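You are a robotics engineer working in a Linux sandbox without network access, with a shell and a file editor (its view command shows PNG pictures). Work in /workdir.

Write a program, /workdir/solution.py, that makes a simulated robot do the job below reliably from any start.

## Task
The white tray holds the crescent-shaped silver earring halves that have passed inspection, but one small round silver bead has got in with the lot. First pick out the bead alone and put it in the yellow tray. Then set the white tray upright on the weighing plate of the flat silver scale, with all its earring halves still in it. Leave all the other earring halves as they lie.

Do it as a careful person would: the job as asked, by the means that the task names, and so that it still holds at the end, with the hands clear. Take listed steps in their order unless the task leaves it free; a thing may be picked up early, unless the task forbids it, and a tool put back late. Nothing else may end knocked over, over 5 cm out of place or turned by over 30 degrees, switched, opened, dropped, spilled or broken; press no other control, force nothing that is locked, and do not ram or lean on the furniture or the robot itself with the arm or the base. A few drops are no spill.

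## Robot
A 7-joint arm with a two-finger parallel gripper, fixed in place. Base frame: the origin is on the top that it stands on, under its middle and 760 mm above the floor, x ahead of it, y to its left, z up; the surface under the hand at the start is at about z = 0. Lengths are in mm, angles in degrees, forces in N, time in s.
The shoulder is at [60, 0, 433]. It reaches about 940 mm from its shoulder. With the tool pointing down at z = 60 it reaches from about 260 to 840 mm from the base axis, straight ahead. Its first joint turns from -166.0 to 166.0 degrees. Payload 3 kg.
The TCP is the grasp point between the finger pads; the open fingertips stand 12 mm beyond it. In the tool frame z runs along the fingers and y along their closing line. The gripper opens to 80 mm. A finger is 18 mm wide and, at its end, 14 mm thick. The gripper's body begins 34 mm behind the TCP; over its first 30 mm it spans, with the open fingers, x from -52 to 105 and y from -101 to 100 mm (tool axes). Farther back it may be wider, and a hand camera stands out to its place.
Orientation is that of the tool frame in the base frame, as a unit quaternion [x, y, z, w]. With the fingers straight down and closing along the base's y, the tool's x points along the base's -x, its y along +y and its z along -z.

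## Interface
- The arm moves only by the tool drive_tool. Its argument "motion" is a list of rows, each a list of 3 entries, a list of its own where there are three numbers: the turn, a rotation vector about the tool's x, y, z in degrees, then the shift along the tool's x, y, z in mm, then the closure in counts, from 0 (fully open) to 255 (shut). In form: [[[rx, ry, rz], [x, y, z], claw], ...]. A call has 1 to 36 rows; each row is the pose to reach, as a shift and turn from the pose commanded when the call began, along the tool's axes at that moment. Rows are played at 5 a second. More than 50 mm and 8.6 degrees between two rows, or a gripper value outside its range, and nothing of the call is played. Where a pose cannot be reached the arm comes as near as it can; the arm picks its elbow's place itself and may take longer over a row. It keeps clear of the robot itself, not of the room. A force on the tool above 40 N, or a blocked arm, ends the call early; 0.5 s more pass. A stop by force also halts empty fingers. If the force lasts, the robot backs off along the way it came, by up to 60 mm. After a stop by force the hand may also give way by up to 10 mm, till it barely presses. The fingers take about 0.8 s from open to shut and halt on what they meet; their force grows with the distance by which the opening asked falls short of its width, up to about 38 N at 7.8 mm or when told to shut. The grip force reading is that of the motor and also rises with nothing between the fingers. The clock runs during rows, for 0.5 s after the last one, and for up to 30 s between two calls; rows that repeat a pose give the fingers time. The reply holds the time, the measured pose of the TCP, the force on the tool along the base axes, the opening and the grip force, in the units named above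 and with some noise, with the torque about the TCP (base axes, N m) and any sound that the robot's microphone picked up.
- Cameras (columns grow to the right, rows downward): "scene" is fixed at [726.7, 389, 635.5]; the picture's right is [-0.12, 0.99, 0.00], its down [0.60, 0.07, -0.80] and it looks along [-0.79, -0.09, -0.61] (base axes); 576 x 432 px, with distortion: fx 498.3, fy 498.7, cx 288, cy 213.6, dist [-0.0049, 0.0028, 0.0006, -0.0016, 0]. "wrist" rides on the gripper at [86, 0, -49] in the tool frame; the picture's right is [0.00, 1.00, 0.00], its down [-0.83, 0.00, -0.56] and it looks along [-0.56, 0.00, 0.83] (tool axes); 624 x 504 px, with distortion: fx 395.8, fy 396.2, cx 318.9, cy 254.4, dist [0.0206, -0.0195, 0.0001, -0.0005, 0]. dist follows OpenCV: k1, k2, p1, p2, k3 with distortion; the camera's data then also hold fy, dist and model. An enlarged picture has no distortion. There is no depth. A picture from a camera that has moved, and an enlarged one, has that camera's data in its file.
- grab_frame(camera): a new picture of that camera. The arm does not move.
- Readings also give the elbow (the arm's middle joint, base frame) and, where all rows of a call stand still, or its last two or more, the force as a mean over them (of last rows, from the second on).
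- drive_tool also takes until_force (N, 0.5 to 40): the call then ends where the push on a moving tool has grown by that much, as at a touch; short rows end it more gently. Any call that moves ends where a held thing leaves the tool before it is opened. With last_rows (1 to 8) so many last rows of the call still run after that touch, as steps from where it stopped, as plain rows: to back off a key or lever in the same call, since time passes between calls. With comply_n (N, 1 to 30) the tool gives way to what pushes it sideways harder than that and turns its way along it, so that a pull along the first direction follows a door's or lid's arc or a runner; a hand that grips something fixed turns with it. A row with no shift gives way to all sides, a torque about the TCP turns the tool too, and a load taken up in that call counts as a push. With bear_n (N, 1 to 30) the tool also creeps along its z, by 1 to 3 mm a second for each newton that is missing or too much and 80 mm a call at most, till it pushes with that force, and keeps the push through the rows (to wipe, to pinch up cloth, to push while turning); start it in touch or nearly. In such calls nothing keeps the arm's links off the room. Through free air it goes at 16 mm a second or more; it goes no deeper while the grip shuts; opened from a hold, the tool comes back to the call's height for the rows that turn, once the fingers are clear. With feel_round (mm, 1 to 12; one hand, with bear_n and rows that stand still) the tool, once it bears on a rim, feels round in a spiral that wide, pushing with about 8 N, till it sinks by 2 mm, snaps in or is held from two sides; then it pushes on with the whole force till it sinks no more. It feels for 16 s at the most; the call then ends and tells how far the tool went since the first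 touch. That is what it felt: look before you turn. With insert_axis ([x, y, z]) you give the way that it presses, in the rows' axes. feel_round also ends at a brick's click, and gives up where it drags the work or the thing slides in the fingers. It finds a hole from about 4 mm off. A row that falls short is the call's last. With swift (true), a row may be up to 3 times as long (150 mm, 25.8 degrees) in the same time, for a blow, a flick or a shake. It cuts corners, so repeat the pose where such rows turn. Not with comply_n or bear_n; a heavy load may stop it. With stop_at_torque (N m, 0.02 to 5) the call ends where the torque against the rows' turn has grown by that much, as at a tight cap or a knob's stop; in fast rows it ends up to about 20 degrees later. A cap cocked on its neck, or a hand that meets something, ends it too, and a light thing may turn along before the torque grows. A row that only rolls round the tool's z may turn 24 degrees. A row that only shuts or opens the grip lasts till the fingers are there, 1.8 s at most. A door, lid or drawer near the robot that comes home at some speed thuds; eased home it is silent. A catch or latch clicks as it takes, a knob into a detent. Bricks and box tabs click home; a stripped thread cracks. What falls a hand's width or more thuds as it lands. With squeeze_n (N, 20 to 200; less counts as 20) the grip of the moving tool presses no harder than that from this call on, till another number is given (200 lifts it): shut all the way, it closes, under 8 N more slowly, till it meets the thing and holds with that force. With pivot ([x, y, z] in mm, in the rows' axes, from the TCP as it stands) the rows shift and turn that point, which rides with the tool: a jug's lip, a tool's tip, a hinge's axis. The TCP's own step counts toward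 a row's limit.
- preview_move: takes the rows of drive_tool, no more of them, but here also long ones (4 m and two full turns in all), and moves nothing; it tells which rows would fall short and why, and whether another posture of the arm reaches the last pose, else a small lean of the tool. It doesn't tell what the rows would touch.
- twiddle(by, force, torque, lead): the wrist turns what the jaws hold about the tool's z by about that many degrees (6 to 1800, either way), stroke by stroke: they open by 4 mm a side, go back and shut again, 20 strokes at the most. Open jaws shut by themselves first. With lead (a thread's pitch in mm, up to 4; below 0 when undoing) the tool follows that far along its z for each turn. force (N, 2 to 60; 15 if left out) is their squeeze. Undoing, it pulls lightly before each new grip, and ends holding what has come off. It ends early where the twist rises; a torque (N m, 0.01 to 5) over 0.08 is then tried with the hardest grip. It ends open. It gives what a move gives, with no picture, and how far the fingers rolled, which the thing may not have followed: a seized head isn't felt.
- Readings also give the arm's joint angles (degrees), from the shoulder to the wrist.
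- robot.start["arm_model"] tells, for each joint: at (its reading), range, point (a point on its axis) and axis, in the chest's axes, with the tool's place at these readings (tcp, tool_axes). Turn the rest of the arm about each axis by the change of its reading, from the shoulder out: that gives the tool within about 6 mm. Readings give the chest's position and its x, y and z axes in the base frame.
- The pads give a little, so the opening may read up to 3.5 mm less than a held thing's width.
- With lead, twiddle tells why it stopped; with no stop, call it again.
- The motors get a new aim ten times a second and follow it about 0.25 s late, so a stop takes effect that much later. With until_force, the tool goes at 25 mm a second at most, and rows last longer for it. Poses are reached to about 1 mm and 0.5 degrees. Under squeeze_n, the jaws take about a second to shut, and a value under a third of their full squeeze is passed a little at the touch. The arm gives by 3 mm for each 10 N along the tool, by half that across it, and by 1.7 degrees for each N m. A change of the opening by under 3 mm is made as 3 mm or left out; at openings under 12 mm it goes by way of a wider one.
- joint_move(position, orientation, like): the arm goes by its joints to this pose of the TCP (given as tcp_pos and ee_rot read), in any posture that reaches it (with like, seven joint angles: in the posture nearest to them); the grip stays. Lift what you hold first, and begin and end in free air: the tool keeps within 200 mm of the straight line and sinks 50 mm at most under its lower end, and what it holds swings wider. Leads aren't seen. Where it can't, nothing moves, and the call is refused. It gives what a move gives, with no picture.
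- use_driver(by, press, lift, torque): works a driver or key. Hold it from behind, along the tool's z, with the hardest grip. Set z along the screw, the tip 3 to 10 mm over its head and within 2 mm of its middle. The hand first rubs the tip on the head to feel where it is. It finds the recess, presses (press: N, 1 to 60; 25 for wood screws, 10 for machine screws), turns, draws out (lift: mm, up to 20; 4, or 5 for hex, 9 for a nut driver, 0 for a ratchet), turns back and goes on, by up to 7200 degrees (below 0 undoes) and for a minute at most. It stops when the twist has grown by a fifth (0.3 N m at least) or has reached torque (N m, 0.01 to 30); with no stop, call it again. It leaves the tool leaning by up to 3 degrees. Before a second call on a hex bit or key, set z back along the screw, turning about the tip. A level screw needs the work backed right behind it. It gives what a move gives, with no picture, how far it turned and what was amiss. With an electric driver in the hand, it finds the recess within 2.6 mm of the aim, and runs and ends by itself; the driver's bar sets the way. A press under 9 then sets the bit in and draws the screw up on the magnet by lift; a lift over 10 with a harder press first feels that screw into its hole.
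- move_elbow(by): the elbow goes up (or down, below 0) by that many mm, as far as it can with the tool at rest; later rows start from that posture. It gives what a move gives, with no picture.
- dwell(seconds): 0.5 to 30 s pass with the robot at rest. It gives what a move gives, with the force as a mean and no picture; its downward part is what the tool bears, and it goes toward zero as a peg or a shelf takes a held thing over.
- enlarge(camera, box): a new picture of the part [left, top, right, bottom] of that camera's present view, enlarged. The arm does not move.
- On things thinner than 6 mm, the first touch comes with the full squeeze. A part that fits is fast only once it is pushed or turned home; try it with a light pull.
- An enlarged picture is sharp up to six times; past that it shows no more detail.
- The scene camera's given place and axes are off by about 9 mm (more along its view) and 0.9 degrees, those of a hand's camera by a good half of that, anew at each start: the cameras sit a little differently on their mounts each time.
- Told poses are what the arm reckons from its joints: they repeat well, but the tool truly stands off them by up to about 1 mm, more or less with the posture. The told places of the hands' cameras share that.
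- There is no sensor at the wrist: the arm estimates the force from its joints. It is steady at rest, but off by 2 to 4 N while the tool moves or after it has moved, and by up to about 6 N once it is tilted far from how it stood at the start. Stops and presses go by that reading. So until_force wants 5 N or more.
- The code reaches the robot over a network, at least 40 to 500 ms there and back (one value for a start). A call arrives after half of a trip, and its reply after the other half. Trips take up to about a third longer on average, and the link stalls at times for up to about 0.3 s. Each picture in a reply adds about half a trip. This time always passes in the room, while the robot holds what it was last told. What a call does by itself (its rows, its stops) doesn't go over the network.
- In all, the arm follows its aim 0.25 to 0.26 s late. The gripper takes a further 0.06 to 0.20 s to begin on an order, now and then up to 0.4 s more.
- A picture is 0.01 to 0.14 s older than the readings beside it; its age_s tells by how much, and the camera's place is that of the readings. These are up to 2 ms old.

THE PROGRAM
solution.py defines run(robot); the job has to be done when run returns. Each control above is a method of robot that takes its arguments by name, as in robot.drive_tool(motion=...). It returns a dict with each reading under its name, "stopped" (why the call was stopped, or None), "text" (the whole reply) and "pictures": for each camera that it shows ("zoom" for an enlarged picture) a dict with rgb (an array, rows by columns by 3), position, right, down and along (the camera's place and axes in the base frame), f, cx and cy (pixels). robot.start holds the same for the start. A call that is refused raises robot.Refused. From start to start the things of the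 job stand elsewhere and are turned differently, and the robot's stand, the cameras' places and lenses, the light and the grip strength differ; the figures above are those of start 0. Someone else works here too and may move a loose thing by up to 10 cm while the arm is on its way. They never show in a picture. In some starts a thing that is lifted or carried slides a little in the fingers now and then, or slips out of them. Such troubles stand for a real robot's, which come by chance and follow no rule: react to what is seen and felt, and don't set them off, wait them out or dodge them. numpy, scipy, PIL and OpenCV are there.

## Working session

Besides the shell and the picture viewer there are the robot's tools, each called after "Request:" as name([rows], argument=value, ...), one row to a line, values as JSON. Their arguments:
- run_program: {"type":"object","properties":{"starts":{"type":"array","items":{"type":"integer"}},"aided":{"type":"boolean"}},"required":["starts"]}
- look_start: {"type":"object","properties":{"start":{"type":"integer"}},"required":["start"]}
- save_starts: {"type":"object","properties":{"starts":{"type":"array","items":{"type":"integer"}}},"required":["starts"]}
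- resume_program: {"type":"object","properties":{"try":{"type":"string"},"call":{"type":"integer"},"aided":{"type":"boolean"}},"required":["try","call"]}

Start 0 reads:
time_s: 0.0
tcp_pos: [-196.0, 519.2, 335.1]
ee_rot: [0.0, 1.0, 0.0, 0.0]
contact_force: [0.0, 0.0, 0.0]
ft_torque: [0.0, 0.0, 0.0]
width: 80.1
grip_force: 0.0
joint angles: [128.8, 11.8, -13.0, 118.5, 3.5, 50.1, 113.9]
elbow: [-14.8, 123.1, 726.0]
chest position: [-0.1, 0.1, 432.9]
chest axes: [[1.0, 0.0, 0.0], [0.0, 1.0, 0.0], [0.0, 0.0, 1.0]]
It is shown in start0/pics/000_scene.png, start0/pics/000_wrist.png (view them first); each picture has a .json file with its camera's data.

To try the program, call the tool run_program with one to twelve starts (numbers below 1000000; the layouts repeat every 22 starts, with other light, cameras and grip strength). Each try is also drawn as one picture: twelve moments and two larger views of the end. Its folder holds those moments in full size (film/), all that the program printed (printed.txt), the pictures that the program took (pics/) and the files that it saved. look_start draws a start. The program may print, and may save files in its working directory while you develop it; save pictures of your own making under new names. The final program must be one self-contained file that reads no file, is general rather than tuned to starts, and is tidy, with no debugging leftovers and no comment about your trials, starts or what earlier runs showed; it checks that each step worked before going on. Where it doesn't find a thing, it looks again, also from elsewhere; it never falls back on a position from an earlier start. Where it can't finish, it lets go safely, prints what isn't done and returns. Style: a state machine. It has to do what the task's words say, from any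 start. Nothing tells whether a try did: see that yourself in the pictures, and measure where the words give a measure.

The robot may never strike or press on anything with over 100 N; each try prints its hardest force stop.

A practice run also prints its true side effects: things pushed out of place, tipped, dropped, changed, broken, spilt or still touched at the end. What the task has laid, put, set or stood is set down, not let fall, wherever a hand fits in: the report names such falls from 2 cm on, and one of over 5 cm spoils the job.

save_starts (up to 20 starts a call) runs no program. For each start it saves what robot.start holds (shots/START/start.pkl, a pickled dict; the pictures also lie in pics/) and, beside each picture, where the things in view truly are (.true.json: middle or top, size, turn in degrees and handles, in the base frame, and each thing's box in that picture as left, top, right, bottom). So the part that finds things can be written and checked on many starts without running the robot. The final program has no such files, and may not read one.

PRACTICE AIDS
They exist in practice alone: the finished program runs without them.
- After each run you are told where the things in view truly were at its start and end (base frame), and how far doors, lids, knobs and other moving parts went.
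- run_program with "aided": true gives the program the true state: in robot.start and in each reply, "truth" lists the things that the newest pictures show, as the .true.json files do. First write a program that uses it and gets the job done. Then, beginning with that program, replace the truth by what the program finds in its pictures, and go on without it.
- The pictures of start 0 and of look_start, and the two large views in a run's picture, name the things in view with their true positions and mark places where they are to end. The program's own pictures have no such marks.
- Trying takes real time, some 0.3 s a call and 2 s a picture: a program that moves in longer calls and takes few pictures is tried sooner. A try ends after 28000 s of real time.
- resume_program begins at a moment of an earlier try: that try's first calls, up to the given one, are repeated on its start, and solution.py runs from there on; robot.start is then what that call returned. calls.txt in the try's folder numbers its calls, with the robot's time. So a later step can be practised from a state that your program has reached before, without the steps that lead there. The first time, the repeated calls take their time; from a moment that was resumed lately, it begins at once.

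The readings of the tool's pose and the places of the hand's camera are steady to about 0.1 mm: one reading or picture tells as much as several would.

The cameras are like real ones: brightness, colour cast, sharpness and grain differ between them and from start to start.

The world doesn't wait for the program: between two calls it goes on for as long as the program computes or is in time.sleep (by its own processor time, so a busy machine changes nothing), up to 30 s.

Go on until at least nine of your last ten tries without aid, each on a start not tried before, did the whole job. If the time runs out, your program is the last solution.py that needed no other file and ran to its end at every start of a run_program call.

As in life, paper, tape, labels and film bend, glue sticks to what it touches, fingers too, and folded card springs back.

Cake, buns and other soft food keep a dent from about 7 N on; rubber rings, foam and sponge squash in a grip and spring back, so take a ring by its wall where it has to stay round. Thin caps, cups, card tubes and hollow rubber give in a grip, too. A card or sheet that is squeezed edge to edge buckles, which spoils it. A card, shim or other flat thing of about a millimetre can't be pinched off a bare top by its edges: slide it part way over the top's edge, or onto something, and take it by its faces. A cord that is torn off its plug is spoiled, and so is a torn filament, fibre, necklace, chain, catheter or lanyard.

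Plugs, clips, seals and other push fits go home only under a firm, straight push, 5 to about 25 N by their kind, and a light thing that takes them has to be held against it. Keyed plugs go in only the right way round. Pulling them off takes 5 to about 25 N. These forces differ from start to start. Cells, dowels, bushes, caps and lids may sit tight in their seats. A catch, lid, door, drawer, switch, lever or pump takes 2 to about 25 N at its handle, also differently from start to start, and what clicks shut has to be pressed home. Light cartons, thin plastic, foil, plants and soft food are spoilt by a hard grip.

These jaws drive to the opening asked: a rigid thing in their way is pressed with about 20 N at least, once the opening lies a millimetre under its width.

```bash
cd /workdir; ls -laR . | head -50; cat start0/pics/*.json; nproc; free -g; python3 -c "import cv2, numpy, scipy; print(cv2.__version__, numpy.__version__, scipy.__version__)"
```

```text
.:
total 16
drwxr-xr-x  4 agent agent 4096 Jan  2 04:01 .
drwxr-xr-x 22 root  root  4096 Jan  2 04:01 ..
drwxr-xr-x  2 agent agent 4096 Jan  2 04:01 pics
drwxr-xr-x  3 agent agent 4096 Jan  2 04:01 start0

./pics:
total 8
drwxr-xr-x 2 agent agent 4096 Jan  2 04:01 .
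drwxr-xr-x 4 agent agent 4096 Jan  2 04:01 ..

./start0:
total 12
drwxr-xr-x 3 agent agent 4096 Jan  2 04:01 .
drwxr-xr-x 4 agent agent 4096 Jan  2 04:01 ..
drwxr-xr-x 2 agent agent 4096 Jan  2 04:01 pics

./start0/pics:
total 820
drwxr-xr-x 2 agent agent   4096 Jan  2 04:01 .
drwxr-xr-x 3 agent agent   4096 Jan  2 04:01 ..
-rw-r--r-- 1 agent agent    273 Jan  1  1970 000_scene.json
-rw-r--r-- 1 agent agent 356978 Jan  1  1970 000_scene.png
-rw-r--r-- 1 agent agent    270 Jan  1  1970 000_wrist.json
-rw-r--r-- 1 agent agent 460486 Jan  1  1970 000_wrist.png
{"position": [726.7, 389.0, 635.5], "right": [-0.1188, 0.9929, 0.0], "down": [0.6012, 0.072, -0.7958], "along": [-0.7902, -0.0946, -0.6055], "f": 498.3, "cx": 288.0, "cy": 213.6, "fy": 498.7, "dist": [-0.0049, 0.0028, 0.0006, -0.0016, 0], "model": "radial", "age_s": 0.021}{"position": [-282.4, 518.4, 384.5], "right": [-0.0005, 1.0, -0.0003], "down": [0.8268, 0.0006, 0.5626], "along": [0.5626, 0.0, -0.8268], "f": 395.8, "cx": 318.9, "cy": 254.4, "fy": 396.2, "dist": [0.0206, -0.0195, 0.0001, -0.0005, 0], "model": "radial", "age_s": 0.019}2
               total        used        free      shared  buff/cache   available
Mem:               3           0           3           0           0           3
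Swap:              0           0           0
4.12.0 2.3.5 1.16.1
```

View /workdir/start0/pics/000_scene.png

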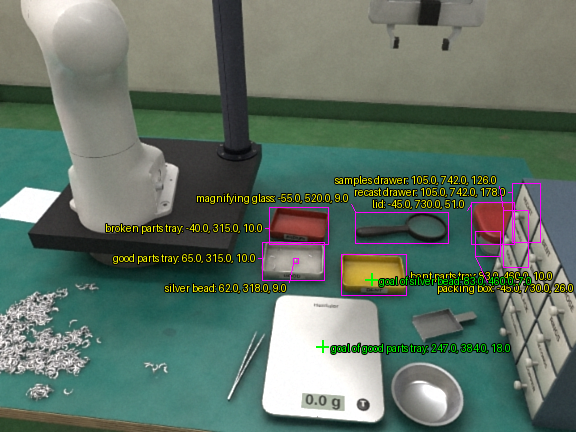

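View /workdir/start0/pics/000_wrist.png

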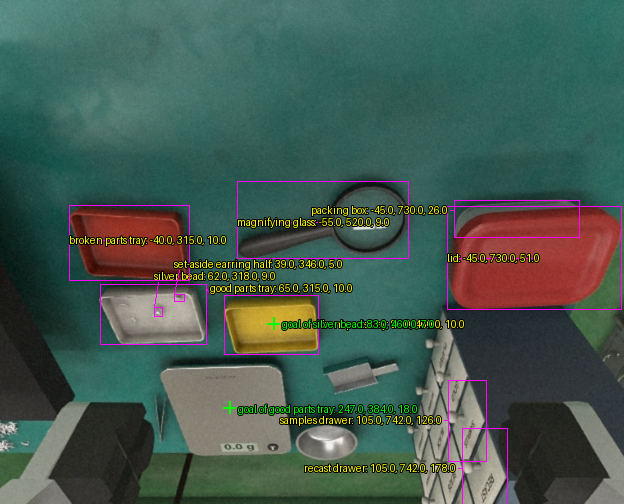

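Request:
save_starts(starts=[0,1,2,3,4,5,6,7,8,9,10,11,12,13,14,15,16,17,18,19])

```text
shots/0: start.pkl, pics/000_scene.true.json, pics/000_wrist.true.json
shots/1: start.pkl, pics/000_scene.true.json, pics/000_wrist.true.json
shots/2: start.pkl, pics/000_scene.true.json, pics/000_wrist.true.json
shots/3: start.pkl, pics/000_scene.true.json, pics/000_wrist.true.json
shots/4: start.pkl, pics/000_scene.true.json, pics/000_wrist.true.json
shots/5: start.pkl, pics/000_scene.true.json, pics/000_wrist.true.json
shots/6: start.pkl, pics/000_scene.true.json, pics/000_wrist.true.json
shots/7: start.pkl, pics/000_scene.true.json, pics/000_wrist.true.json
shots/8: start.pkl, pics/000_scene.true.json, pics/000_wrist.true.json
shots/9: start.pkl, pics/000_scene.true.json, pics/000_wrist.true.json
shots/10: start.pkl, pics/000_scene.true.json, pics/000_wrist.true.json
shots/11: start.pkl, pics/000_scene.true.json, pics/000_wrist.true.json
shots/12: start.pkl, pics/000_scene.true.json, pics/000_wrist.true.json
shots/13: start.pkl, pics/000_scene.true.json, pics/000_wrist.true.json
shots/14: start.pkl, pics/000_scene.true.json, pics/000_wrist.true.json
shots/15: start.pkl, pics/000_scene.true.json, pics/000_wrist.true.json
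shots/16: start.pkl, pics/000_scene.true.json, pics/000_wrist.true.json
shots/17: start.pkl, pics/000_scene.true.json, pics/000_wrist.true.json
shots/18: start.pkl, pics/000_scene.true.json, pics/000_wrist.true.json
shots/19: start.pkl, pics/000_scene.true.json, pics/000_wrist.true.json
```

```bash
cd /workdir; ls -R shots | head -30; ls pics | head; cat shots/0/pics/*.true.json | head -150
```

```text
shots:
0
1
10
11
12
13
14
15
16
17
18
19
2
3
4
5
6
7
8
9

shots/0:
pics
start.pkl

shots/0/pics:
000_scene.json
000_scene.png
000_scene.true.json
{"time_s": 0.0, "things": [{"name": "silver bead", "centre": [62.0, 318.0, 9.0], "size": [9.0, 9.0, 9.0], "yaw": 90.0, "tilt": 0, "foot_top_z": [4.0, 13.0], "box": [293, 258, 298, 263]}, {"name": "bent parts tray", "centre": [83.0, 460.0, 10.0], "size": [110.0, 80.0, 20.0], "yaw": 94.0, "tilt": 0, "foot_top_z": [0.0, 20.0], "box": [341, 254, 406, 295]}, {"name": "good parts tray", "centre": [65.0, 315.0, 10.0], "size": [110.0, 80.0, 20.0], "yaw": 93.0, "tilt": 0, "foot_top_z": [0.0, 20.0], "box": [262, 242, 324, 280]}, {"name": "bench scale pan", "top": [247.0, 384.0, 18.0], "size": [146.0, 140.0], "yaw": 92.0}, {"name": "magnifying glass", "centre": [-55.0, 520.0, 9.0], "size": [190.0, 83.0, 18.0], "yaw": 105.0, "tilt": 0, "foot_top_z": [0.0, 18.0], "handles": [[-43.0, 474.0, 9.0]], "box": [355, 212, 448, 243]}, {"name": "lid", "centre": [-45.0, 730.0, 51.0], "size": [150.0, 110.0, 17.0], "yaw": 94.0, "tilt": 0, "foot_top_z": [43.0, 60.0], "box": [471, 202, 514, 244]}, {"name": "recast drawer", "centre": [105.0, 742.0, 178.0], "handles": [[105.0, 659.0, 177.0]], "moves": "slides", "axis": [0.0, -1.0, 0.0], "now": 0.0, "shut_open": [0.0, 105.0], "box": [512, 183, 540, 242]}, {"name": "packing box", "centre": [-45.0, 730.0, 26.0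], "size": [142.0, 102.0, 53.0], "yaw": 94.0, "tilt": 0, "foot_top_z": [0.0, 53.0], "box": [475, 231, 500, 256]}, {"name": "broken parts tray", "centre": [-40.0, 315.0, 10.0], "size": [110.0, 80.0, 20.0], "yaw": 86.0, "tilt": 0, "foot_top_z": [0.0, 20.0], "box": [269, 207, 328, 244]}, {"name": "samples drawer", "centre": [105.0, 742.0, 126.0], "handles": [[105.0, 659.0, 125.0]], "moves": "slides", "axis": [0.0, -1.0, 0.0], "now": 0.0, "shut_open": [0.0, 105.0], "box": [503, 210, 528, 267]}, {"name": "set-aside earring half", "centre": [39.0, 346.0, 5.0], "size": [13.0, 14.0, 3.0], "yaw": -50.0, "tilt": 0, "foot_top_z": [4.0, 7.0]}]}{"time_s": 0.0, "things": [{"name": "silver bead", "centre": [62.0, 318.0, 9.0], "size": [9.0, 9.0, 9.0], "yaw": 90.0, "tilt": 0, "foot_top_z": [4.0, 13.0], "box": [154, 307, 162, 316]}, {"name": "bent parts tray", "centre": [83.0, 460.0, 10.0], "size": [110.0, 80.0, 20.0], "yaw": 94.0, "tilt": 0, "foot_top_z": [0.0, 20.0], "box": [224, 295, 318, 354]}, {"name": "good parts tray", "centre": [65.0, 315.0, 10.0], "size": [110.0, 80.0, 20.0], "yaw": 93.0, "tilt": 0, "foot_top_z": [0.0, 20.0], "box": [100, 284, 206, 344]}, {"name": "bench scale pan", "top": [247.0, 384.0, 18.0], "size": [146.0, 140.0], "yaw": 92.0}, {"name": "magnifying glass", "centre": [-55.0, 520.0, 9.0], "size": [190.0, 83.0, 18.0], "yaw": 105.0, "tilt": 0, "foot_top_z": [0.0, 18.0], "handles": [[-43.0, 474.0, 9.0]], "box": [237, 181, 408, 258]}, {"name": "lid", "centre": [-45.0, 730.0, 51.0], "size": [150.0, 110.0, 17.0], "yaw": 94.0, "tilt": 0, "foot_top_z": [43.0, 60.0], "box": [447, 206, 621, 309]}, {"name": "recast drawer", "centre": [105.0, 742.0, 178.0], "handles": [[105.0, 659.0, 177.0]], "moves": "slides", "axis": [0.0, -1.0, 0.0], "now": 0.0, "shut_open": [0.0, 105.0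], "box": [462, 428, 507, 513]}, {"name": "packing box", "centre": [-45.0, 730.0, 26.0], "size": [142.0, 102.0, 53.0], "yaw": 94.0, "tilt": 0, "foot_top_z": [0.0, 53.0], "box": [454, 200, 579, 237]}, {"name": "broken parts tray", "centre": [-40.0, 315.0, 10.0], "size": [110.0, 80.0, 20.0], "yaw": 86.0, "tilt": 0, "foot_top_z": [0.0, 20.0], "box": [69, 205, 189, 280]}, {"name": "samples drawer", "centre": [105.0, 742.0, 126.0], "handles": [[105.0, 659.0, 125.0]], "moves": "slides", "axis": [0.0, -1.0, 0.0], "now": 0.0, "shut_open": [0.0, 105.0], "box": [448, 380, 486, 461]}, {"name": "set-aside earring half", "centre": [39.0, 346.0, 5.0], "size": [13.0, 14.0, 3.0], "yaw": -50.0, "tilt": 0, "foot_top_z": [4.0, 7.0], "box": [174, 294, 184, 301]}]}
```

Request:
save_starts(starts=[20,21,22,23,24,25,26,27,28,29,30,31,32,33,34,35,36,37,38,39])

```text
shots/20: start.pkl, pics/000_scene.true.json, pics/000_wrist.true.json
shots/21: start.pkl, pics/000_scene.true.json, pics/000_wrist.true.json
shots/22: start.pkl, pics/000_scene.true.json, pics/000_wrist.true.json
shots/23: start.pkl, pics/000_scene.true.json, pics/000_wrist.true.json
shots/24: start.pkl, pics/000_scene.true.json, pics/000_wrist.true.json
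shots/25: start.pkl, pics/000_scene.true.json, pics/000_wrist.true.json
shots/26: start.pkl, pics/000_scene.true.json, pics/000_wrist.true.json
shots/27: start.pkl, pics/000_scene.true.json, pics/000_wrist.true.json
shots/28: start.pkl, pics/000_scene.true.json, pics/000_wrist.true.json
shots/29: start.pkl, pics/000_scene.true.json, pics/000_wrist.true.json
shots/30: start.pkl, pics/000_scene.true.json, pics/000_wrist.true.json
shots/31: start.pkl, pics/000_scene.true.json, pics/000_wrist.true.json
shots/32: start.pkl, pics/000_scene.true.json, pics/000_wrist.true.json
shots/33: start.pkl, pics/000_scene.true.json, pics/000_wrist.true.json
shots/34: start.pkl, pics/000_scene.true.json, pics/000_wrist.true.json
shots/35: start.pkl, pics/000_scene.true.json, pics/000_wrist.true.json
shots/36: start.pkl, pics/000_scene.true.json, pics/000_wrist.true.json
shots/37: start.pkl, pics/000_scene.true.json, pics/000_wrist.true.json
shots/38: start.pkl, pics/000_scene.true.json, pics/000_wrist.true.json
shots/39: start.pkl, pics/000_scene.true.json, pics/000_wrist.true.json
```

```bash
cd /workdir; cat > /tmp/a.py <<'E'
import pickle, json, numpy as np, cv2
s=pickle.load(open('shots/0/start.pkl','rb'))
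for k,v in s.items():
    if k=='pictures':
        for c,p in v.items(): print(c,{a:(b if a!='rgb' else b.shape) for a,b in p.items()})
    else: print(k,v)
for i in range(40):
    s=pickle.load(open(f'shots/{i}/start.pkl','rb'))
    T={}
    for c in('scene','wrist'):
        for t in json.load(open(f'shots/{i}/pics/000_{c}.true.json'))['things']: T[t['name']]=t
    def f(n):
        t=T.get(n)
        if not t: return None
        return ([int(x) for x in t.get('centre',t.get('top'))],[int(x) for x in t['size']],int(t['yaw']))
    print(i,s['tcp_pos'],f('silver bead'),f('good parts tray'),f('bent parts tray'),f('bench scale pan'))
E
python3 /tmp/a.py
```

```text
stopped None
text time_s: 0.0
tcp_pos: [-196.0, 519.2, 335.1]
ee_rot: [0.0, 1.0, 0.0, 0.0]
contact_force: [0.0, 0.0, 0.0]
ft_torque: [0.0, 0.0, 0.0]
width: 80.1
grip_force: 0.0
joint angles: [128.8, 11.8, -13.0, 118.5, 3.5, 50.1, 113.9]
elbow: [-14.8, 123.1, 726.0]
chest position: [-0.1, 0.1, 432.9]
chest axes: [[1.0, 0.0, 0.0], [0.0, 1.0, 0.0], [0.0, 0.0, 1.0]]
time_s 0.0
tcp_pos [-196.0, 519.2, 335.1]
ee_rot [0.0, 1.0, 0.0, 0.0]
contact_force [0.0, 0.0, 0.0]
ft_torque [0.0, 0.0, 0.0]
width 80.1
grip_force 0.0
joint angles [128.8, 11.8, -13.0, 118.5, 3.5, 50.1, 113.9]
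elbow [-14.8, 123.1, 726.0]
chest position [-0.1, 0.1, 432.9]
chest axes [[1.0, 0.0, 0.0], [0.0, 1.0, 0.0], [0.0, 0.0, 1.0]]
scene {'position': array([726.7, 389. , 635.5]), 'right': array([-0.1188,  0.9929,  0.    ]), 'down': array([ 0.6012,  0.072 , -0.7958]), 'along': array([-0.7902, -0.0946, -0.6055]), 'f': 498.3, 'cx': 288.0, 'cy': 213.6, 'fy': 498.7, 'dist': array([-0.0049,  0.0028,  0.0006, -0.0016,  0.    ]), 'model': 'radial', 'age_s': 0.021, 'rgb': (432, 576, 3)}
wrist {'position': array([-282.4,  518.4,  384.5]), 'right': array([-5.e-04,  1.e+00, -3.e-04]), 'down': array([8.268e-01, 6.000e-04, 5.626e-01]), 'along': array([ 0.5626,  0.    , -0.8268]), 'f': 395.8, 'cx': 318.9, 'cy': 254.4, 'fy': 396.2, 'dist': array([ 0.0206, -0.0195,  0.0001, -0.0005,  0.    ]), 'model': 'radial', 'age_s': 0.019, 'rgb': (504, 624, 3)}
arm_model {'at': [128.81, 11.82, -12.98, 118.49, 3.46, 50.07, 113.86], 'range': [[-164.0, 164.0], [-99.0, 99.0], [-164.0, 164.0], [6.0, 174.0], [-164.0, 164.0], [-33.0, 179.0], [-209.0, 119.0]], 'point': [[60.0, 0.0, 0.0], [60.0, 0.0, 0.0], [19.4, 50.4, 309.3], [-15.4, 123.4, 292.9], [-160.5, 438.8, 109.3], [-160.5, 438.8, 109.3], [-196.1, 519.2, 2.3]], 'axis': [[0.0, 0.0, 1.0], [-0.7793, -0.6267, 0.0], [-0.1284, 0.1596, 0.9788], [-0.8971, -0.4394, -0.046], [-0.3103, 0.7008, -0.6423], [-0.9145, -0.4047, 0.0003], [0.0, -0.0007, -1.0]], 'slides': [False, False, False, False, False, False, False], 'tcp': [-196.1, 519.2, -97.7], 'tool_axes': [[-1.0, -0.0001, 0.0], [-0.0001, 1.0, -0.0007], [0.0, -0.0007, -1.0]]}
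0 [-196.0, 519.2, 335.1] ([62, 318, 9], [9, 9, 9], 90) ([65, 315, 10], [110, 80, 20], 93) ([83, 460, 10], [110, 80, 20], 94) ([247, 384, 18], [146, 140], 92)
1 [72.8, 495.2, 284.4] ([216, 709, 121], [9, 9, 9], 90) ([65, 315, 10], [110, 80, 20], 93) ([68, 484, 10], [110, 80, 20], -85) ([247, 384, 18], [146, 140], 92)
2 [466.6, 309.9, 330.0] ([304, 216, 9], [9, 9, 9], 45) ([304, 212, 10], [110, 80, 20], 48) ([411, 310, 10], [110, 80, 20], -130) ([482, 132, 18], [146, 140], 47)
3 [332.3, 307.9, 305.4] ([269, 181, 9], [9, 9, 9], 45) ([269, 177, 10], [110, 80, 20], 48) ([410, 321, 10], [110, 80, 20], 46) ([446, 97, 18], [146, 140], 47)
4 [336.3, -260.3, 336.7] ([181, -198, 9], [9, 9, 9], -45) ([177, -198, 10], [110, 80, 20], -42) ([273, -314, 10], [110, 80, 20], 143) ([97, -376, 18], [146, 140], -43)
5 [347.3, 339.6, 242.5] ([269, 181, 9], [9, 9, 9], 45) ([269, 177, 10], [110, 80, 20], 48) ([354, 269, 10], [110, 80, 20], 43) ([446, 97, 18], [146, 140], 47)
6 [476.2, 94.2, 289.3] ([304, 216, 9], [9, 9, 9], 45) ([304, 212, 10], [110, 80, 20], 48) ([389, 304, 10], [110, 80, 20], 43) ([482, 132, 18], [146, 140], 47)
7 [456.6, 323.7, 296.9] ([269, 181, 9], [9, 9, 9], 45) ([269, 177, 10], [110, 80, 20], 48) ([354, 269, 10], [110, 80, 20], 43) ([446, 97, 18], [146, 140], 47)
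8 [541.0, 8.5, 282.1] ([304, 216, 9], [9, 9, 9], 45) ([304, 212, 10], [110, 80, 20], 48) ([389, 304, 10], [110, 80, 20], 43) ([482, 132, 18], [146, 140], 47)
9 [535.0, 45.2, 240.5] ([269, 181, 9], [9, 9, 9], 45) ([269, 177, 10], [110, 80, 20], 48) ([354, 269, 10], [110, 80, 20], 43) ([446, 97, 18], [146, 140], 47)
10 [265.8, 466.7, 322.6] ([304, 216, 9], [9, 9, 9], 45) ([304, 212, 10], [110, 80, 20], 48) ([389, 304, 10], [110, 80, 20], 43) ([482, 132, 18], [146, 140], 47)
11 [264.8, 333.6, 339.4] ([269, 181, 9], [9, 9, 9], 45) ([269, 177, 10], [110, 80, 20], 48) ([354, 269, 10], [110, 80, 20], 43) ([446, 97, 18], [146, 140], 47)
12 [160.0, 433.3, 312.1] ([304, 216, 9], [9, 9, 9], 45) ([304, 212, 10], [110, 80, 20], 48) ([389, 304, 10], [110, 80, 20], 43) ([482, 132, 18], [146, 140], 47)
13 [450.3, 332.4, 308.7] ([269, 181, 9], [9, 9, 9], 45) ([269, 177, 10], [110, 80, 20], 48) ([354, 269, 10], [110, 80, 20], 43) ([446, 97, 18], [146, 140], 47)
14 [480.8, 259.1, 324.9] ([304, 216, 9], [9, 9, 9], 45) ([304, 212, 10], [110, 80, 20], 48) ([389, 304, 10], [110, 80, 20], 43) ([482, 132, 18], [146, 140], 47)
15 [438.5, 337.0, 267.6] ([269, 181, 9], [9, 9, 9], 45) ([269, 177, 10], [110, 80, 20], 48) ([354, 269, 10], [110, 80, 20], 43) ([446, 97, 18], [146, 140], 47)
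16 [148.2, 533.8, 294.0] ([304, 216, 9], [9, 9, 9], 45) ([304, 212, 10], [110, 80, 20], 48) ([389, 304, 10], [110, 80, 20], 43) ([482, 132, 18], [146, 140], 47)
17 [222.2, 419.0, 281.4] ([269, 181, 9], [9, 9, 9], 45) ([269, 177, 10], [110, 80, 20], 48) ([354, 269, 10], [110, 80, 20], 43) ([446, 97, 18], [146, 140], 47)
18 [484.9, 279.5, 263.4] ([304, 216, 9], [9, 9, 9], 45) ([304, 212, 10], [110, 80, 20], 48) ([389, 304, 10], [110, 80, 20], 43) ([482, 132, 18], [146, 140], 47)
19 [324.3, 388.5, 231.5] None ([269, 177, 10], [110, 80, 20], 48) ([354, 269, 10], [110, 80, 20], 43) ([446, 97, 18], [146, 140], 47)
20 [521.4, 16.8, 246.9] ([304, 216, 9], [9, 9, 9], 45) ([304, 212, 10], [110, 80, 20], 48) ([389, 304, 10], [110, 80, 20], 43) ([482, 132, 18], [146, 140], 47)
21 [476.9, 87.9, 322.7] ([304, 216, 9], [9, 9, 9], 45) ([304, 212, 10], [110, 80, 20], 48) ([389, 304, 10], [110, 80, 20], 43) ([482, 132, 18], [146, 140], 47)
22 [-48.7, 407.6, 334.5] ([62, 318, 9], [9, 9, 9], 90) ([65, 315, 10], [110, 80, 20], 93) ([83, 460, 10], [110, 80, 20], 94) ([247, 384, 18], [146, 140], 92)
23 [-91.0, 323.2, 281.8] ([62, 318, 9], [9, 9, 9], 90) ([65, 315, 10], [110, 80, 20], 93) ([68, 484, 10], [110, 80, 20], -85) ([247, 384, 18], [146, 140], 92)
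24 [120.9, 405.2, 297.3] ([304, 216, 9], [9, 9, 9], 45) ([304, 212, 10], [110, 80, 20], 48) ([411, 310, 10], [110, 80, 20], -130) ([482, 132, 18], [146, 140], 47)
25 [440.4, 345.9, 327.6] ([269, 181, 9], [9, 9, 9], 45) ([269, 177, 10], [110, 80, 20], 48) ([410, 321, 10], [110, 80, 20], 46) ([446, 97, 18], [146, 140], 47)
26 [397.9, -243.9, 286.2] ([181, -198, 9], [9, 9, 9], -45) ([177, -198, 10], [110, 80, 20], -42) ([273, -314, 10], [110, 80, 20], 143) ([97, -376, 18], [146, 140], -43)
27 [450.9, 282.7, 304.6] ([269, 181, 9], [9, 9, 9], 45) ([269, 177, 10], [110, 80, 20], 48) ([354, 269, 10], [110, 80, 20], 43) ([446, 97, 18], [146, 140], 47)
28 [265.4, 378.2, 271.6] ([304, 216, 9], [9, 9, 9], 45) ([304, 212, 10], [110, 80, 20], 48) ([389, 304, 10], [110, 80, 20], 43) ([482, 132, 18], [146, 140], 47)
29 [472.9, 299.7, 275.5] ([269, 181, 9], [9, 9, 9], 45) ([269, 177, 10], [110, 80, 20], 48) ([354, 269, 10], [110, 80, 20], 43) ([446, 97, 18], [146, 140], 47)
30 [294.4, 411.6, 246.4] ([304, 216, 9], [9, 9, 9], 45) ([304, 212, 10], [110, 80, 20], 48) ([389, 304, 10], [110, 80, 20], 43) ([482, 132, 18], [146, 140], 47)
31 [485.1, -18.9, 318.6] ([269, 181, 9], [9, 9, 9], 45) ([269, 177, 10], [110, 80, 20], 48) ([354, 269, 10], [110, 80, 20], 43) ([446, 97, 18], [146, 140], 47)
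32 [559.6, -20.1, 240.6] ([304, 216, 9], [9, 9, 9], 45) ([304, 212, 10], [110, 80, 20], 48) ([389, 304, 10], [110, 80, 20], 43) ([482, 132, 18], [146, 140], 47)
33 [500.7, -39.0, 295.3] ([269, 181, 9], [9, 9, 9], 45) ([269, 177, 10], [110, 80, 20], 48) ([354, 269, 10], [110, 80, 20], 43) ([446, 97, 18], [146, 140], 47)
34 [328.6, 313.9, 278.7] ([304, 216, 9], [9, 9, 9], 45) ([304, 212, 10], [110, 80, 20], 48) ([389, 304, 10], [110, 80, 20], 43) ([482, 132, 18], [146, 140], 47)
35 [167.5, 511.5, 245.6] ([269, 181, 9], [9, 9, 9], 45) ([269, 177, 10], [110, 80, 20], 48) ([354, 269, 10], [110, 80, 20], 43) ([446, 97, 18], [146, 140], 47)
36 [453.4, 327.8, 304.7] ([304, 216, 9], [9, 9, 9], 45) ([304, 212, 10], [110, 80, 20], 48) ([389, 304, 10], [110, 80, 20], 43) ([482, 132, 18], [146, 140], 47)
37 [522.2, 2.9, 327.6] ([269, 181, 9], [9, 9, 9], 45) ([269, 177, 10], [110, 80, 20], 48) ([354, 269, 10], [110, 80, 20], 43) ([446, 97, 18], [146, 140], 47)
38 [553.8, 13.1, 233.1] ([304, 216, 9], [9, 9, 9], 45) ([304, 212, 10], [110, 80, 20], 48) ([389, 304, 10], [110, 80, 20], 43) ([482, 132, 18], [146, 140], 47)
39 [169.1, 418.5, 266.6] ([269, 181, 9], [9, 9, 9], 45) ([269, 177, 10], [110, 80, 20], 48) ([354, 269, 10], [110, 80, 20], 43) ([446, 97, 18], [146, 140], 47)
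```

```bash
cd /workdir; cat > /tmp/m.py <<'E'
import cv2, numpy as np
for name,ids in (('a',range(0,6)),('b',range(6,12))):
    rows=[]
    ims=[cv2.imread(f'shots/{i}/pics/000_scene.png') for i in ids]
    ims=[cv2.resize(x,(576,432)) for x in ims]
    cv2.imwrite(f'/tmp/m_{name}.png',np.vstack([np.hstack(ims[:3]),np.hstack(ims[3:])]))
    ims=[cv2.imread(f'shots/{i}/pics/000_wrist.png') for i in ids]
    ims=[cv2.resize(x,(624,504)) for x in ims]
    cv2.imwrite(f'/tmp/w_{name}.png',np.vstack([np.hstack(ims[:3]),np.hstack(ims[3:])]))
E
python3 /tmp/m.py; python3 - <<'E'
import json
for i in (1,2,3,4,5):
  for c in('scene','wrist'):
    print(i,c)
    for t in json.load(open(f'/workdir/shots/{i}/pics/000_{c}.true.json'))['things']: print('  ',t['name'],t.get('centre',t.get('top')),t.get('size'),t.get('yaw'),t.get('box'))
E
```

```text
1 scene
   silver bead [62.0, 318.0, 9.0] [9.0, 9.0, 9.0] 90.0 [293, 242, 299, 248]
   bent parts tray [68.0, 484.0, 10.0] [110.0, 80.0, 20.0] -85.0 [360, 228, 437, 271]
   good parts tray [65.0, 315.0, 10.0] [110.0, 80.0, 20.0] 93.0 [260, 225, 329, 266]
   bench scale pan [247.0, 384.0, 18.0] [146.0, 140.0] 92.0 None
   recast drawer [105.0, 742.0, 178.0] None None [537, 147, 570, 209]
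   samples drawer [105.0, 742.0, 126.0] None None [528, 176, 557, 238]
   bent drawer [200.0, 742.0, 178.0] None None [561, 185, 578, 244]
   silver bead [216.0, 709.0, 121.0] [9.0, 9.0, 9.0] 90.0 None
   parts shovel [179.0, 579.0, 7.0] [46.0, 101.0, 13.0] 22.0 [432, 287, 502, 326]
   magnifying glass [-55.0, 520.0, 9.0] [190.0, 83.0, 18.0] 105.0 [358, 185, 459, 218]
   set-aside earring half [39.0, 346.0, 5.0] [13.0, 14.0, 3.0] -50.0 None
   beads drawer [200.0, 742.0, 126.0] None None [549, 217, 578, 286]
   gold drawer [105.0, 742.0, 74.0] None None [518, 204, 546, 265]
   small parts chest [200.0, 746.0, 108.0] [290.0, 148.0, 215.0] 0.0 [508, 140, 578, 404]
   black drawer [200.0, 742.0, 74.0] None None [538, 245, 570, 314]
   rose drawer [295.0, 742.0, 178.0] None None None
1 wrist
   silver bead [62.0, 318.0, 9.0] [9.0, 9.0, 9.0] 90.0 [97, 96, 111, 109]
   bent parts tray [68.0, 484.0, 10.0] [110.0, 80.0, 20.0] -85.0 [235, 45, 386, 168]
   good parts tray [65.0, 315.0, 10.0] [110.0, 80.0, 20.0] 93.0 [5, 45, 182, 163]
   bench scale pan [247.0, 384.0, 18.0] [146.0, 140.0] 92.0 None
   recast drawer [105.0, 742.0, 178.0] None None None
   samples drawer [105.0, 742.0, 126.0] None None [589, 157, 639, 312]
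   bent drawer [200.0, 742.0, 178.0] None None [585, 330, 639, 455]
   silver bead [216.0, 709.0, 121.0] [9.0, 9.0, 9.0] 90.0 [610, 343, 617, 353]
   parts shovel [179.0, 579.0, 7.0] [46.0, 101.0, 13.0] 22.0 [358, 201, 473, 267]
   magnifying glass [-55.0, 520.0, 9.0] [190.0, 83.0, 18.0] 105.0 None
   set-aside earring half [39.0, 346.0, 5.0] [13.0, 14.0, 3.0] -50.0 [126, 64, 143, 80]
   beads drawer [200.0, 742.0, 126.0] None None [546, 276, 629, 396]
   gold drawer [105.0, 742.0, 74.0] None None [552, 115, 639, 263]
   small parts chest [200.0, 746.0, 108.0] [290.0, 148.0, 215.0] 0.0 [476, 88, 638, 513]
   black drawer [200.0, 742.0, 74.0] None None [518, 237, 582, 357]
   rose drawer [295.0, 742.0, 178.0] None None [539, 488, 575, 513]
2 scene
   silver bead [304.0, 216.0, 9.0] [9.0, 9.0, 9.0] 45.0 [247, 333, 254, 339]
   bent parts tray [411.0, 310.0, 10.0] [110.0, 80.0, 20.0] -130.0 [119, 268, 210, 331]
   good parts tray [304.0, 212.0, 10.0] [110.0, 80.0, 20.0] 48.0 [205, 299, 299, 372]
   bench scale pan [482.0, 132.0, 18.0] [146.0, 140.0] 47.0 None
   recast drawer [635.0, 486.0, 178.0] None None [5, 123, 60, 182]
   bent drawer [702.0, 419.0, 178.0] None None [54, 94, 100, 147]
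   samples drawer [635.0, 486.0, 126.0] None None [17, 153, 68, 210]
   beads drawer [702.0, 419.0, 126.0] None None [64, 123, 107, 175]
   parts shovel [572.0, 318.0, 7.0] [46.0, 101.0, 13.0] -23.0 [109, 220, 175, 245]
   rose drawer [769.0, 351.0, 178.0] None None [96, 80, 135, 116]
   small parts chest [704.0, 421.0, 108.0] [290.0, 148.0, 215.0] -45.0 [-4, 62, 151, 266]
   gold drawer [635.0, 486.0, 74.0] None None [28, 180, 77, 237]
   black drawer [702.0, 419.0, 74.0] None None [72, 150, 112, 201]
   rings drawer [769.0, 351.0, 126.0] None None [103, 96, 140, 144]
   magnifying glass [364.0, 442.0, 9.0] [190.0, 83.0, 18.0] 60.0 [6, 320, 145, 376]
   bench scale [495.0, 120.0, 9.0] [170.0, 220.0, 18.0] 47.0 [196, 180, 336, 287]
2 wrist
   silver bead [304.0, 216.0, 9.0] [9.0, 9.0, 9.0] 45.0 None
   bent parts tray [411.0, 310.0, 10.0] [110.0, 80.0, 20.0] -130.0 [244, -4, 404, 117]
   good parts tray [304.0, 212.0, 10.0] [110.0, 80.0, 20.0] 48.0 None
   bench scale pan [482.0, 132.0, 18.0] [146.0, 140.0] 47.0 None
   recast drawer [635.0, 486.0, 178.0] None None [444, 289, 587, 400]
   bent drawer [702.0, 419.0, 178.0] None None [356, 354, 455, 451]
   samples drawer [635.0, 486.0, 126.0] None None [429, 249, 547, 344]
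   beads drawer [702.0, 419.0, 126.0] None None [351, 310, 437, 396]
   parts shovel [572.0, 318.0, 7.0] [46.0, 101.0, 13.0] -23.0 [278, 169, 377, 232]
   rose drawer [769.0, 351.0, 178.0] None None [280, 405, 355, 493]
   small parts chest [704.0, 421.0, 108.0] [290.0, 148.0, 215.0] -45.0 [275, 187, 639, 513]
   gold drawer [635.0, 486.0, 74.0] None None [417, 218, 516, 302]
   black drawer [702.0, 419.0, 74.0] None None [348, 276, 422, 351]
   rings drawer [769.0, 351.0, 126.0] None None [285, 360, 351, 437]
   magnifying glass [364.0, 442.0, 9.0] [190.0, 83.0, 18.0] 60.0 [488, -4, 601, 65]
   bench scale [495.0, 120.0, 9.0] [170.0, 220.0, 18.0] 47.0 [-2, -4, 257, 254]
3 scene
   silver bead [269.0, 181.0, 9.0] [9.0, 9.0, 9.0] 45.0 [274, 258, 280, 264]
   bent parts tray [410.0, 321.0, 10.0] [110.0, 80.0, 20.0] 46.0 [329, 293, 421, 372]
   good parts tray [269.0, 177.0, 10.0] [110.0, 80.0, 20.0] 48.0 [235, 229, 315, 293]
   bench scale pan [446.0, 97.0, 18.0] [146.0, 140.0] 47.0 None
   set-aside earring half [272.0, 218.0, 5.0] [13.0, 14.0, 3.0] -95.0 None
   magnifying glass [329.0, 407.0, 9.0] [190.0, 83.0, 18.0] 60.0 [366, 261, 485, 327]
   recast drawer [599.0, 451.0, 178.0] None None [467, 329, 478, 341]
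   broken parts tray [195.0, 251.0, 10.0] [110.0, 80.0, 20.0] 41.0 [282, 200, 356, 259]
   samples drawer [599.0, 451.0, 126.0] None None None
   set-aside earring half [253.0, 140.0, 5.0] [13.0, 14.0, 3.0] 45.0 None
   parts shovel [536.0, 283.0, 7.0] [46.0, 101.0, 13.0] -23.0 [313, 384, 397, 434]
   bent drawer [666.0, 383.0, 178.0] None None [416, 385, 427, 398]
   lid [484.0, 548.0, 51.0] [150.0, 110.0, 17.0] 49.0 None
   gold drawer [599.0, 451.0, 74.0] None None None
   beads drawer [666.0, 383.0, 126.0] None None None
   bench scale [460.0, 85.0, 9.0] [170.0, 220.0, 18.0] 47.0 [106, 287, 300, 434]
3 wrist
   silver bead [269.0, 181.0, 9.0] [9.0, 9.0, 9.0] 45.0 [141, 10, 154, 25]
   bent parts tray [410.0, 321.0, 10.0] [110.0, 80.0, 20.0] 46.0 [261, 121, 398, 252]
   good parts tray [269.0, 177.0, 10.0] [110.0, 80.0, 20.0] 48.0 [44, -4, 229, 108]
   bench scale pan [446.0, 97.0, 18.0] [146.0, 140.0] 47.0 None
   set-aside earring half [272.0, 218.0, 5.0] [13.0, 14.0, 3.0] -95.0 [190, 14, 206, 33]
   magnifying glass [329.0, 407.0, 9.0] [190.0, 83.0, 18.0] 60.0 [334, 28, 531, 179]
   recast drawer [599.0, 451.0, 178.0] None None [388, 407, 482, 504]
   broken parts tray [195.0, 251.0, 10.0] [110.0, 80.0, 20.0] 41.0 [235, -4, 258, 3]
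   samples drawer [599.0, 451.0, 126.0] None None [380, 351, 472, 440]
   set-aside earring half [253.0, 140.0, 5.0] [13.0, 14.0, 3.0] 45.0 [86, -4, 97, 3]
   parts shovel [536.0, 283.0, 7.0] [46.0, 101.0, 13.0] -23.0 [246, 258, 338, 313]
   bent drawer [666.0, 383.0, 178.0] None None [311, 450, 391, 513]
   lid [484.0, 548.0, 51.0] [150.0, 110.0, 17.0] 49.0 [479, 202, 639, 341]
   gold drawer [599.0, 451.0, 74.0] None None [374, 311, 456, 391]
   beads drawer [666.0, 383.0, 126.0] None None [311, 399, 382, 479]
   bench scale [460.0, 85.0, 9.0] [170.0, 220.0, 18.0] 47.0 [-2, 104, 221, 332]
4 scene
   silver bead [181.0, -198.0, 9.0] [9.0, 9.0, 9.0] -45.0 [269, 247, 275, 252]
   bent parts tray [273.0, -314.0, 10.0] [110.0, 80.0, 20.0] 143.0 [313, 195, 387, 254]
   good parts tray [177.0, -198.0, 10.0] [110.0, 80.0, 20.0] -42.0 [233, 220, 310, 282]
   bench scale pan [97.0, -376.0, 18.0] [146.0, 140.0] -43.0 None
   recast drawer [451.0, -528.0, 178.0] None None [455, 92, 500, 145]
   magnifying glass [407.0, -258.0, 9.0] [190.0, 83.0, 18.0] -30.0 [300, 138, 376, 194]
   samples drawer [451.0, -528.0, 126.0] None None [448, 117, 491, 168]
   broken parts tray [251.0, -124.0, 10.0] [110.0, 80.0, 20.0] -49.0 [209, 184, 280, 237]
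   bent drawer [384.0, -595.0, 178.0] None None [494, 126, 546, 183]
   lid [548.0, -413.0, 51.0] [150.0, 110.0, 17.0] -41.0 [389, 94, 455, 148]
   gold drawer [451.0, -528.0, 74.0] None None [442, 140, 482, 189]
   parts shovel [283.0, -466.0, 7.0] [46.0, 101.0, 13.0] -113.0 [409, 219, 454, 268]
   beads drawer [384.0, -595.0, 126.0] None None [485, 151, 533, 206]
   packing box [548.0, -413.0, 26.0] [142.0, 102.0, 53.0] -41.0 [393, 134, 444, 159]
   small parts chest [386.0, -598.0, 108.0] [290.0, 148.0, 215.0] -135.0 [433, 63, 578, 290]
   black drawer [384.0, -595.0, 74.0] None None [477, 173, 522, 227]
4 wrist
   silver bead [181.0, -198.0, 9.0] [9.0, 9.0, 9.0] -45.0 None
   bent parts tray [273.0, -314.0, 10.0] [110.0, 80.0, 20.0] 143.0 [175, -4, 325, 103]
   good parts tray [177.0, -198.0, 10.0] [110.0, 80.0, 20.0] -42.0 None
   bench scale pan [97.0, -376.0, 18.0] [146.0, 140.0] -43.0 None
   recast drawer [451.0, -528.0, 178.0] None None [-2, 257, 55, 339]
   magnifying glass [407.0, -258.0, 9.0] [190.0, 83.0, 18.0] -30.0 [254, 83, 378, 245]
   samples drawer [451.0, -528.0, 126.0] None None [-2, 192, 89, 286]
   broken parts tray [251.0, -124.0, 10.0] [110.0, 80.0, 20.0] -49.0 [405, -4, 561, 76]
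   bent drawer [384.0, -595.0, 178.0] None None None
   lid [548.0, -413.0, 51.0] [150.0, 110.0, 17.0] -41.0 [111, 241, 249, 358]
   gold drawer [451.0, -528.0, 74.0] None None [-2, 155, 116, 247]
   parts shovel [283.0, -466.0, 7.0] [46.0, 101.0, 13.0] -113.0 [37, -4, 108, 94]
   beads drawer [384.0, -595.0, 126.0] None None None
   packing box [548.0, -413.0, 26.0] [142.0, 102.0, 53.0] -41.0 [176, 233, 242, 276]
   small parts chest [386.0, -598.0, 108.0] [290.0, 148.0, 215.0] -135.0 [-2, 94, 144, 371]
   black drawer [384.0, -595.0, 74.0] None None [-2, 138, 14, 159]
5 scene
   silver bead [269.0, 181.0, 9.0] [9.0, 9.0, 9.0] 45.0 [328, 275, 334, 282]
   bent parts tray [354.0, 269.0, 10.0] [110.0, 80.0, 20.0] 43.0 [321, 301, 407, 385]
   good parts tray [269.0, 177.0, 10.0] [110.0, 80.0, 20.0] 48.0 [291, 244, 368, 312]
   bench scale pan [446.0, 97.0, 18.0] [146.0, 140.0] 47.0 None
   magnifying glass [329.0, 407.0, 9.0] [190.0, 83.0, 18.0] 60.0 [420, 318, 549, 434]
   set-aside earring half [272.0, 218.0, 5.0] [13.0, 14.0, 3.0] -95.0 [348, 287, 356, 294]
   recast drawer [599.0, 451.0, 178.0] None None None
   broken parts tray [195.0, 251.0, 10.0] [110.0, 80.0, 20.0] 41.0 [361, 233, 436, 296]
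   samples drawer [599.0, 451.0, 126.0] None None None
   parts shovel [536.0, 283.0, 7.0] [46.0, 101.0, 13.0] -23.0 [274, 418, 303, 434]
   lid [484.0, 548.0, 51.0] [150.0, 110.0, 17.0] 49.0 None
   gold drawer [599.0, 451.0, 74.0] None None None
   packing box [484.0, 548.0, 26.0] [142.0, 102.0, 53.0] 49.0 None
   beads drawer [666.0, 383.0, 126.0] None None None
   plated drawer [599.0, 451.0, 22.0] None None None
   gold-plated ring [603.0, 425.0, 13.0] [24.0, 23.0, 3.0] -1.0 None
5 wrist
   silver bead [269.0, 181.0, 9.0] [9.0, 9.0, 9.0] 45.0 [30, -4, 49, 5]
   bent parts tray [354.0, 269.0, 10.0] [110.0, 80.0, 20.0] 43.0 [109, 34, 307, 229]
   good parts tray [269.0, 177.0, 10.0] [110.0, 80.0, 20.0] 48.0 [-2, -4, 151, 114]
   bench scale pan [446.0, 97.0, 18.0] [146.0, 140.0] 47.0 None
   magnifying glass [329.0, 407.0, 9.0] [190.0, 83.0, 18.0] 60.0 [289, 8, 543, 199]
   set-aside earring half [272.0, 218.0, 5.0] [13.0, 14.0, 3.0] -95.0 [96, -4, 119, 14]
   recast drawer [599.0, 451.0, 178.0] None None [431, 496, 481, 513]
   broken parts tray [195.0, 251.0, 10.0] [110.0, 80.0, 20.0] 41.0 None
   samples drawer [599.0, 451.0, 126.0] None None [357, 418, 473, 513]
   parts shovel [536.0, 283.0, 7.0] [46.0, 101.0, 13.0] -23.0 [199, 293, 310, 355]
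   lid [484.0, 548.0, 51.0] [150.0, 110.0, 17.0] 49.0 [479, 231, 639, 391]
   gold drawer [599.0, 451.0, 74.0] None None [352, 360, 450, 458]
   packing box [484.0, 548.0, 26.0] [142.0, 102.0, 53.0] 49.0 [479, 221, 579, 294]
   beads drawer [666.0, 383.0, 126.0] None None [277, 469, 355, 513]
   plated drawer [599.0, 451.0, 22.0] None None [348, 317, 431, 402]
   gold-plated ring [603.0, 425.0, 13.0] [24.0, 23.0, 3.0] -1.0 [391, 372, 403, 379]
```

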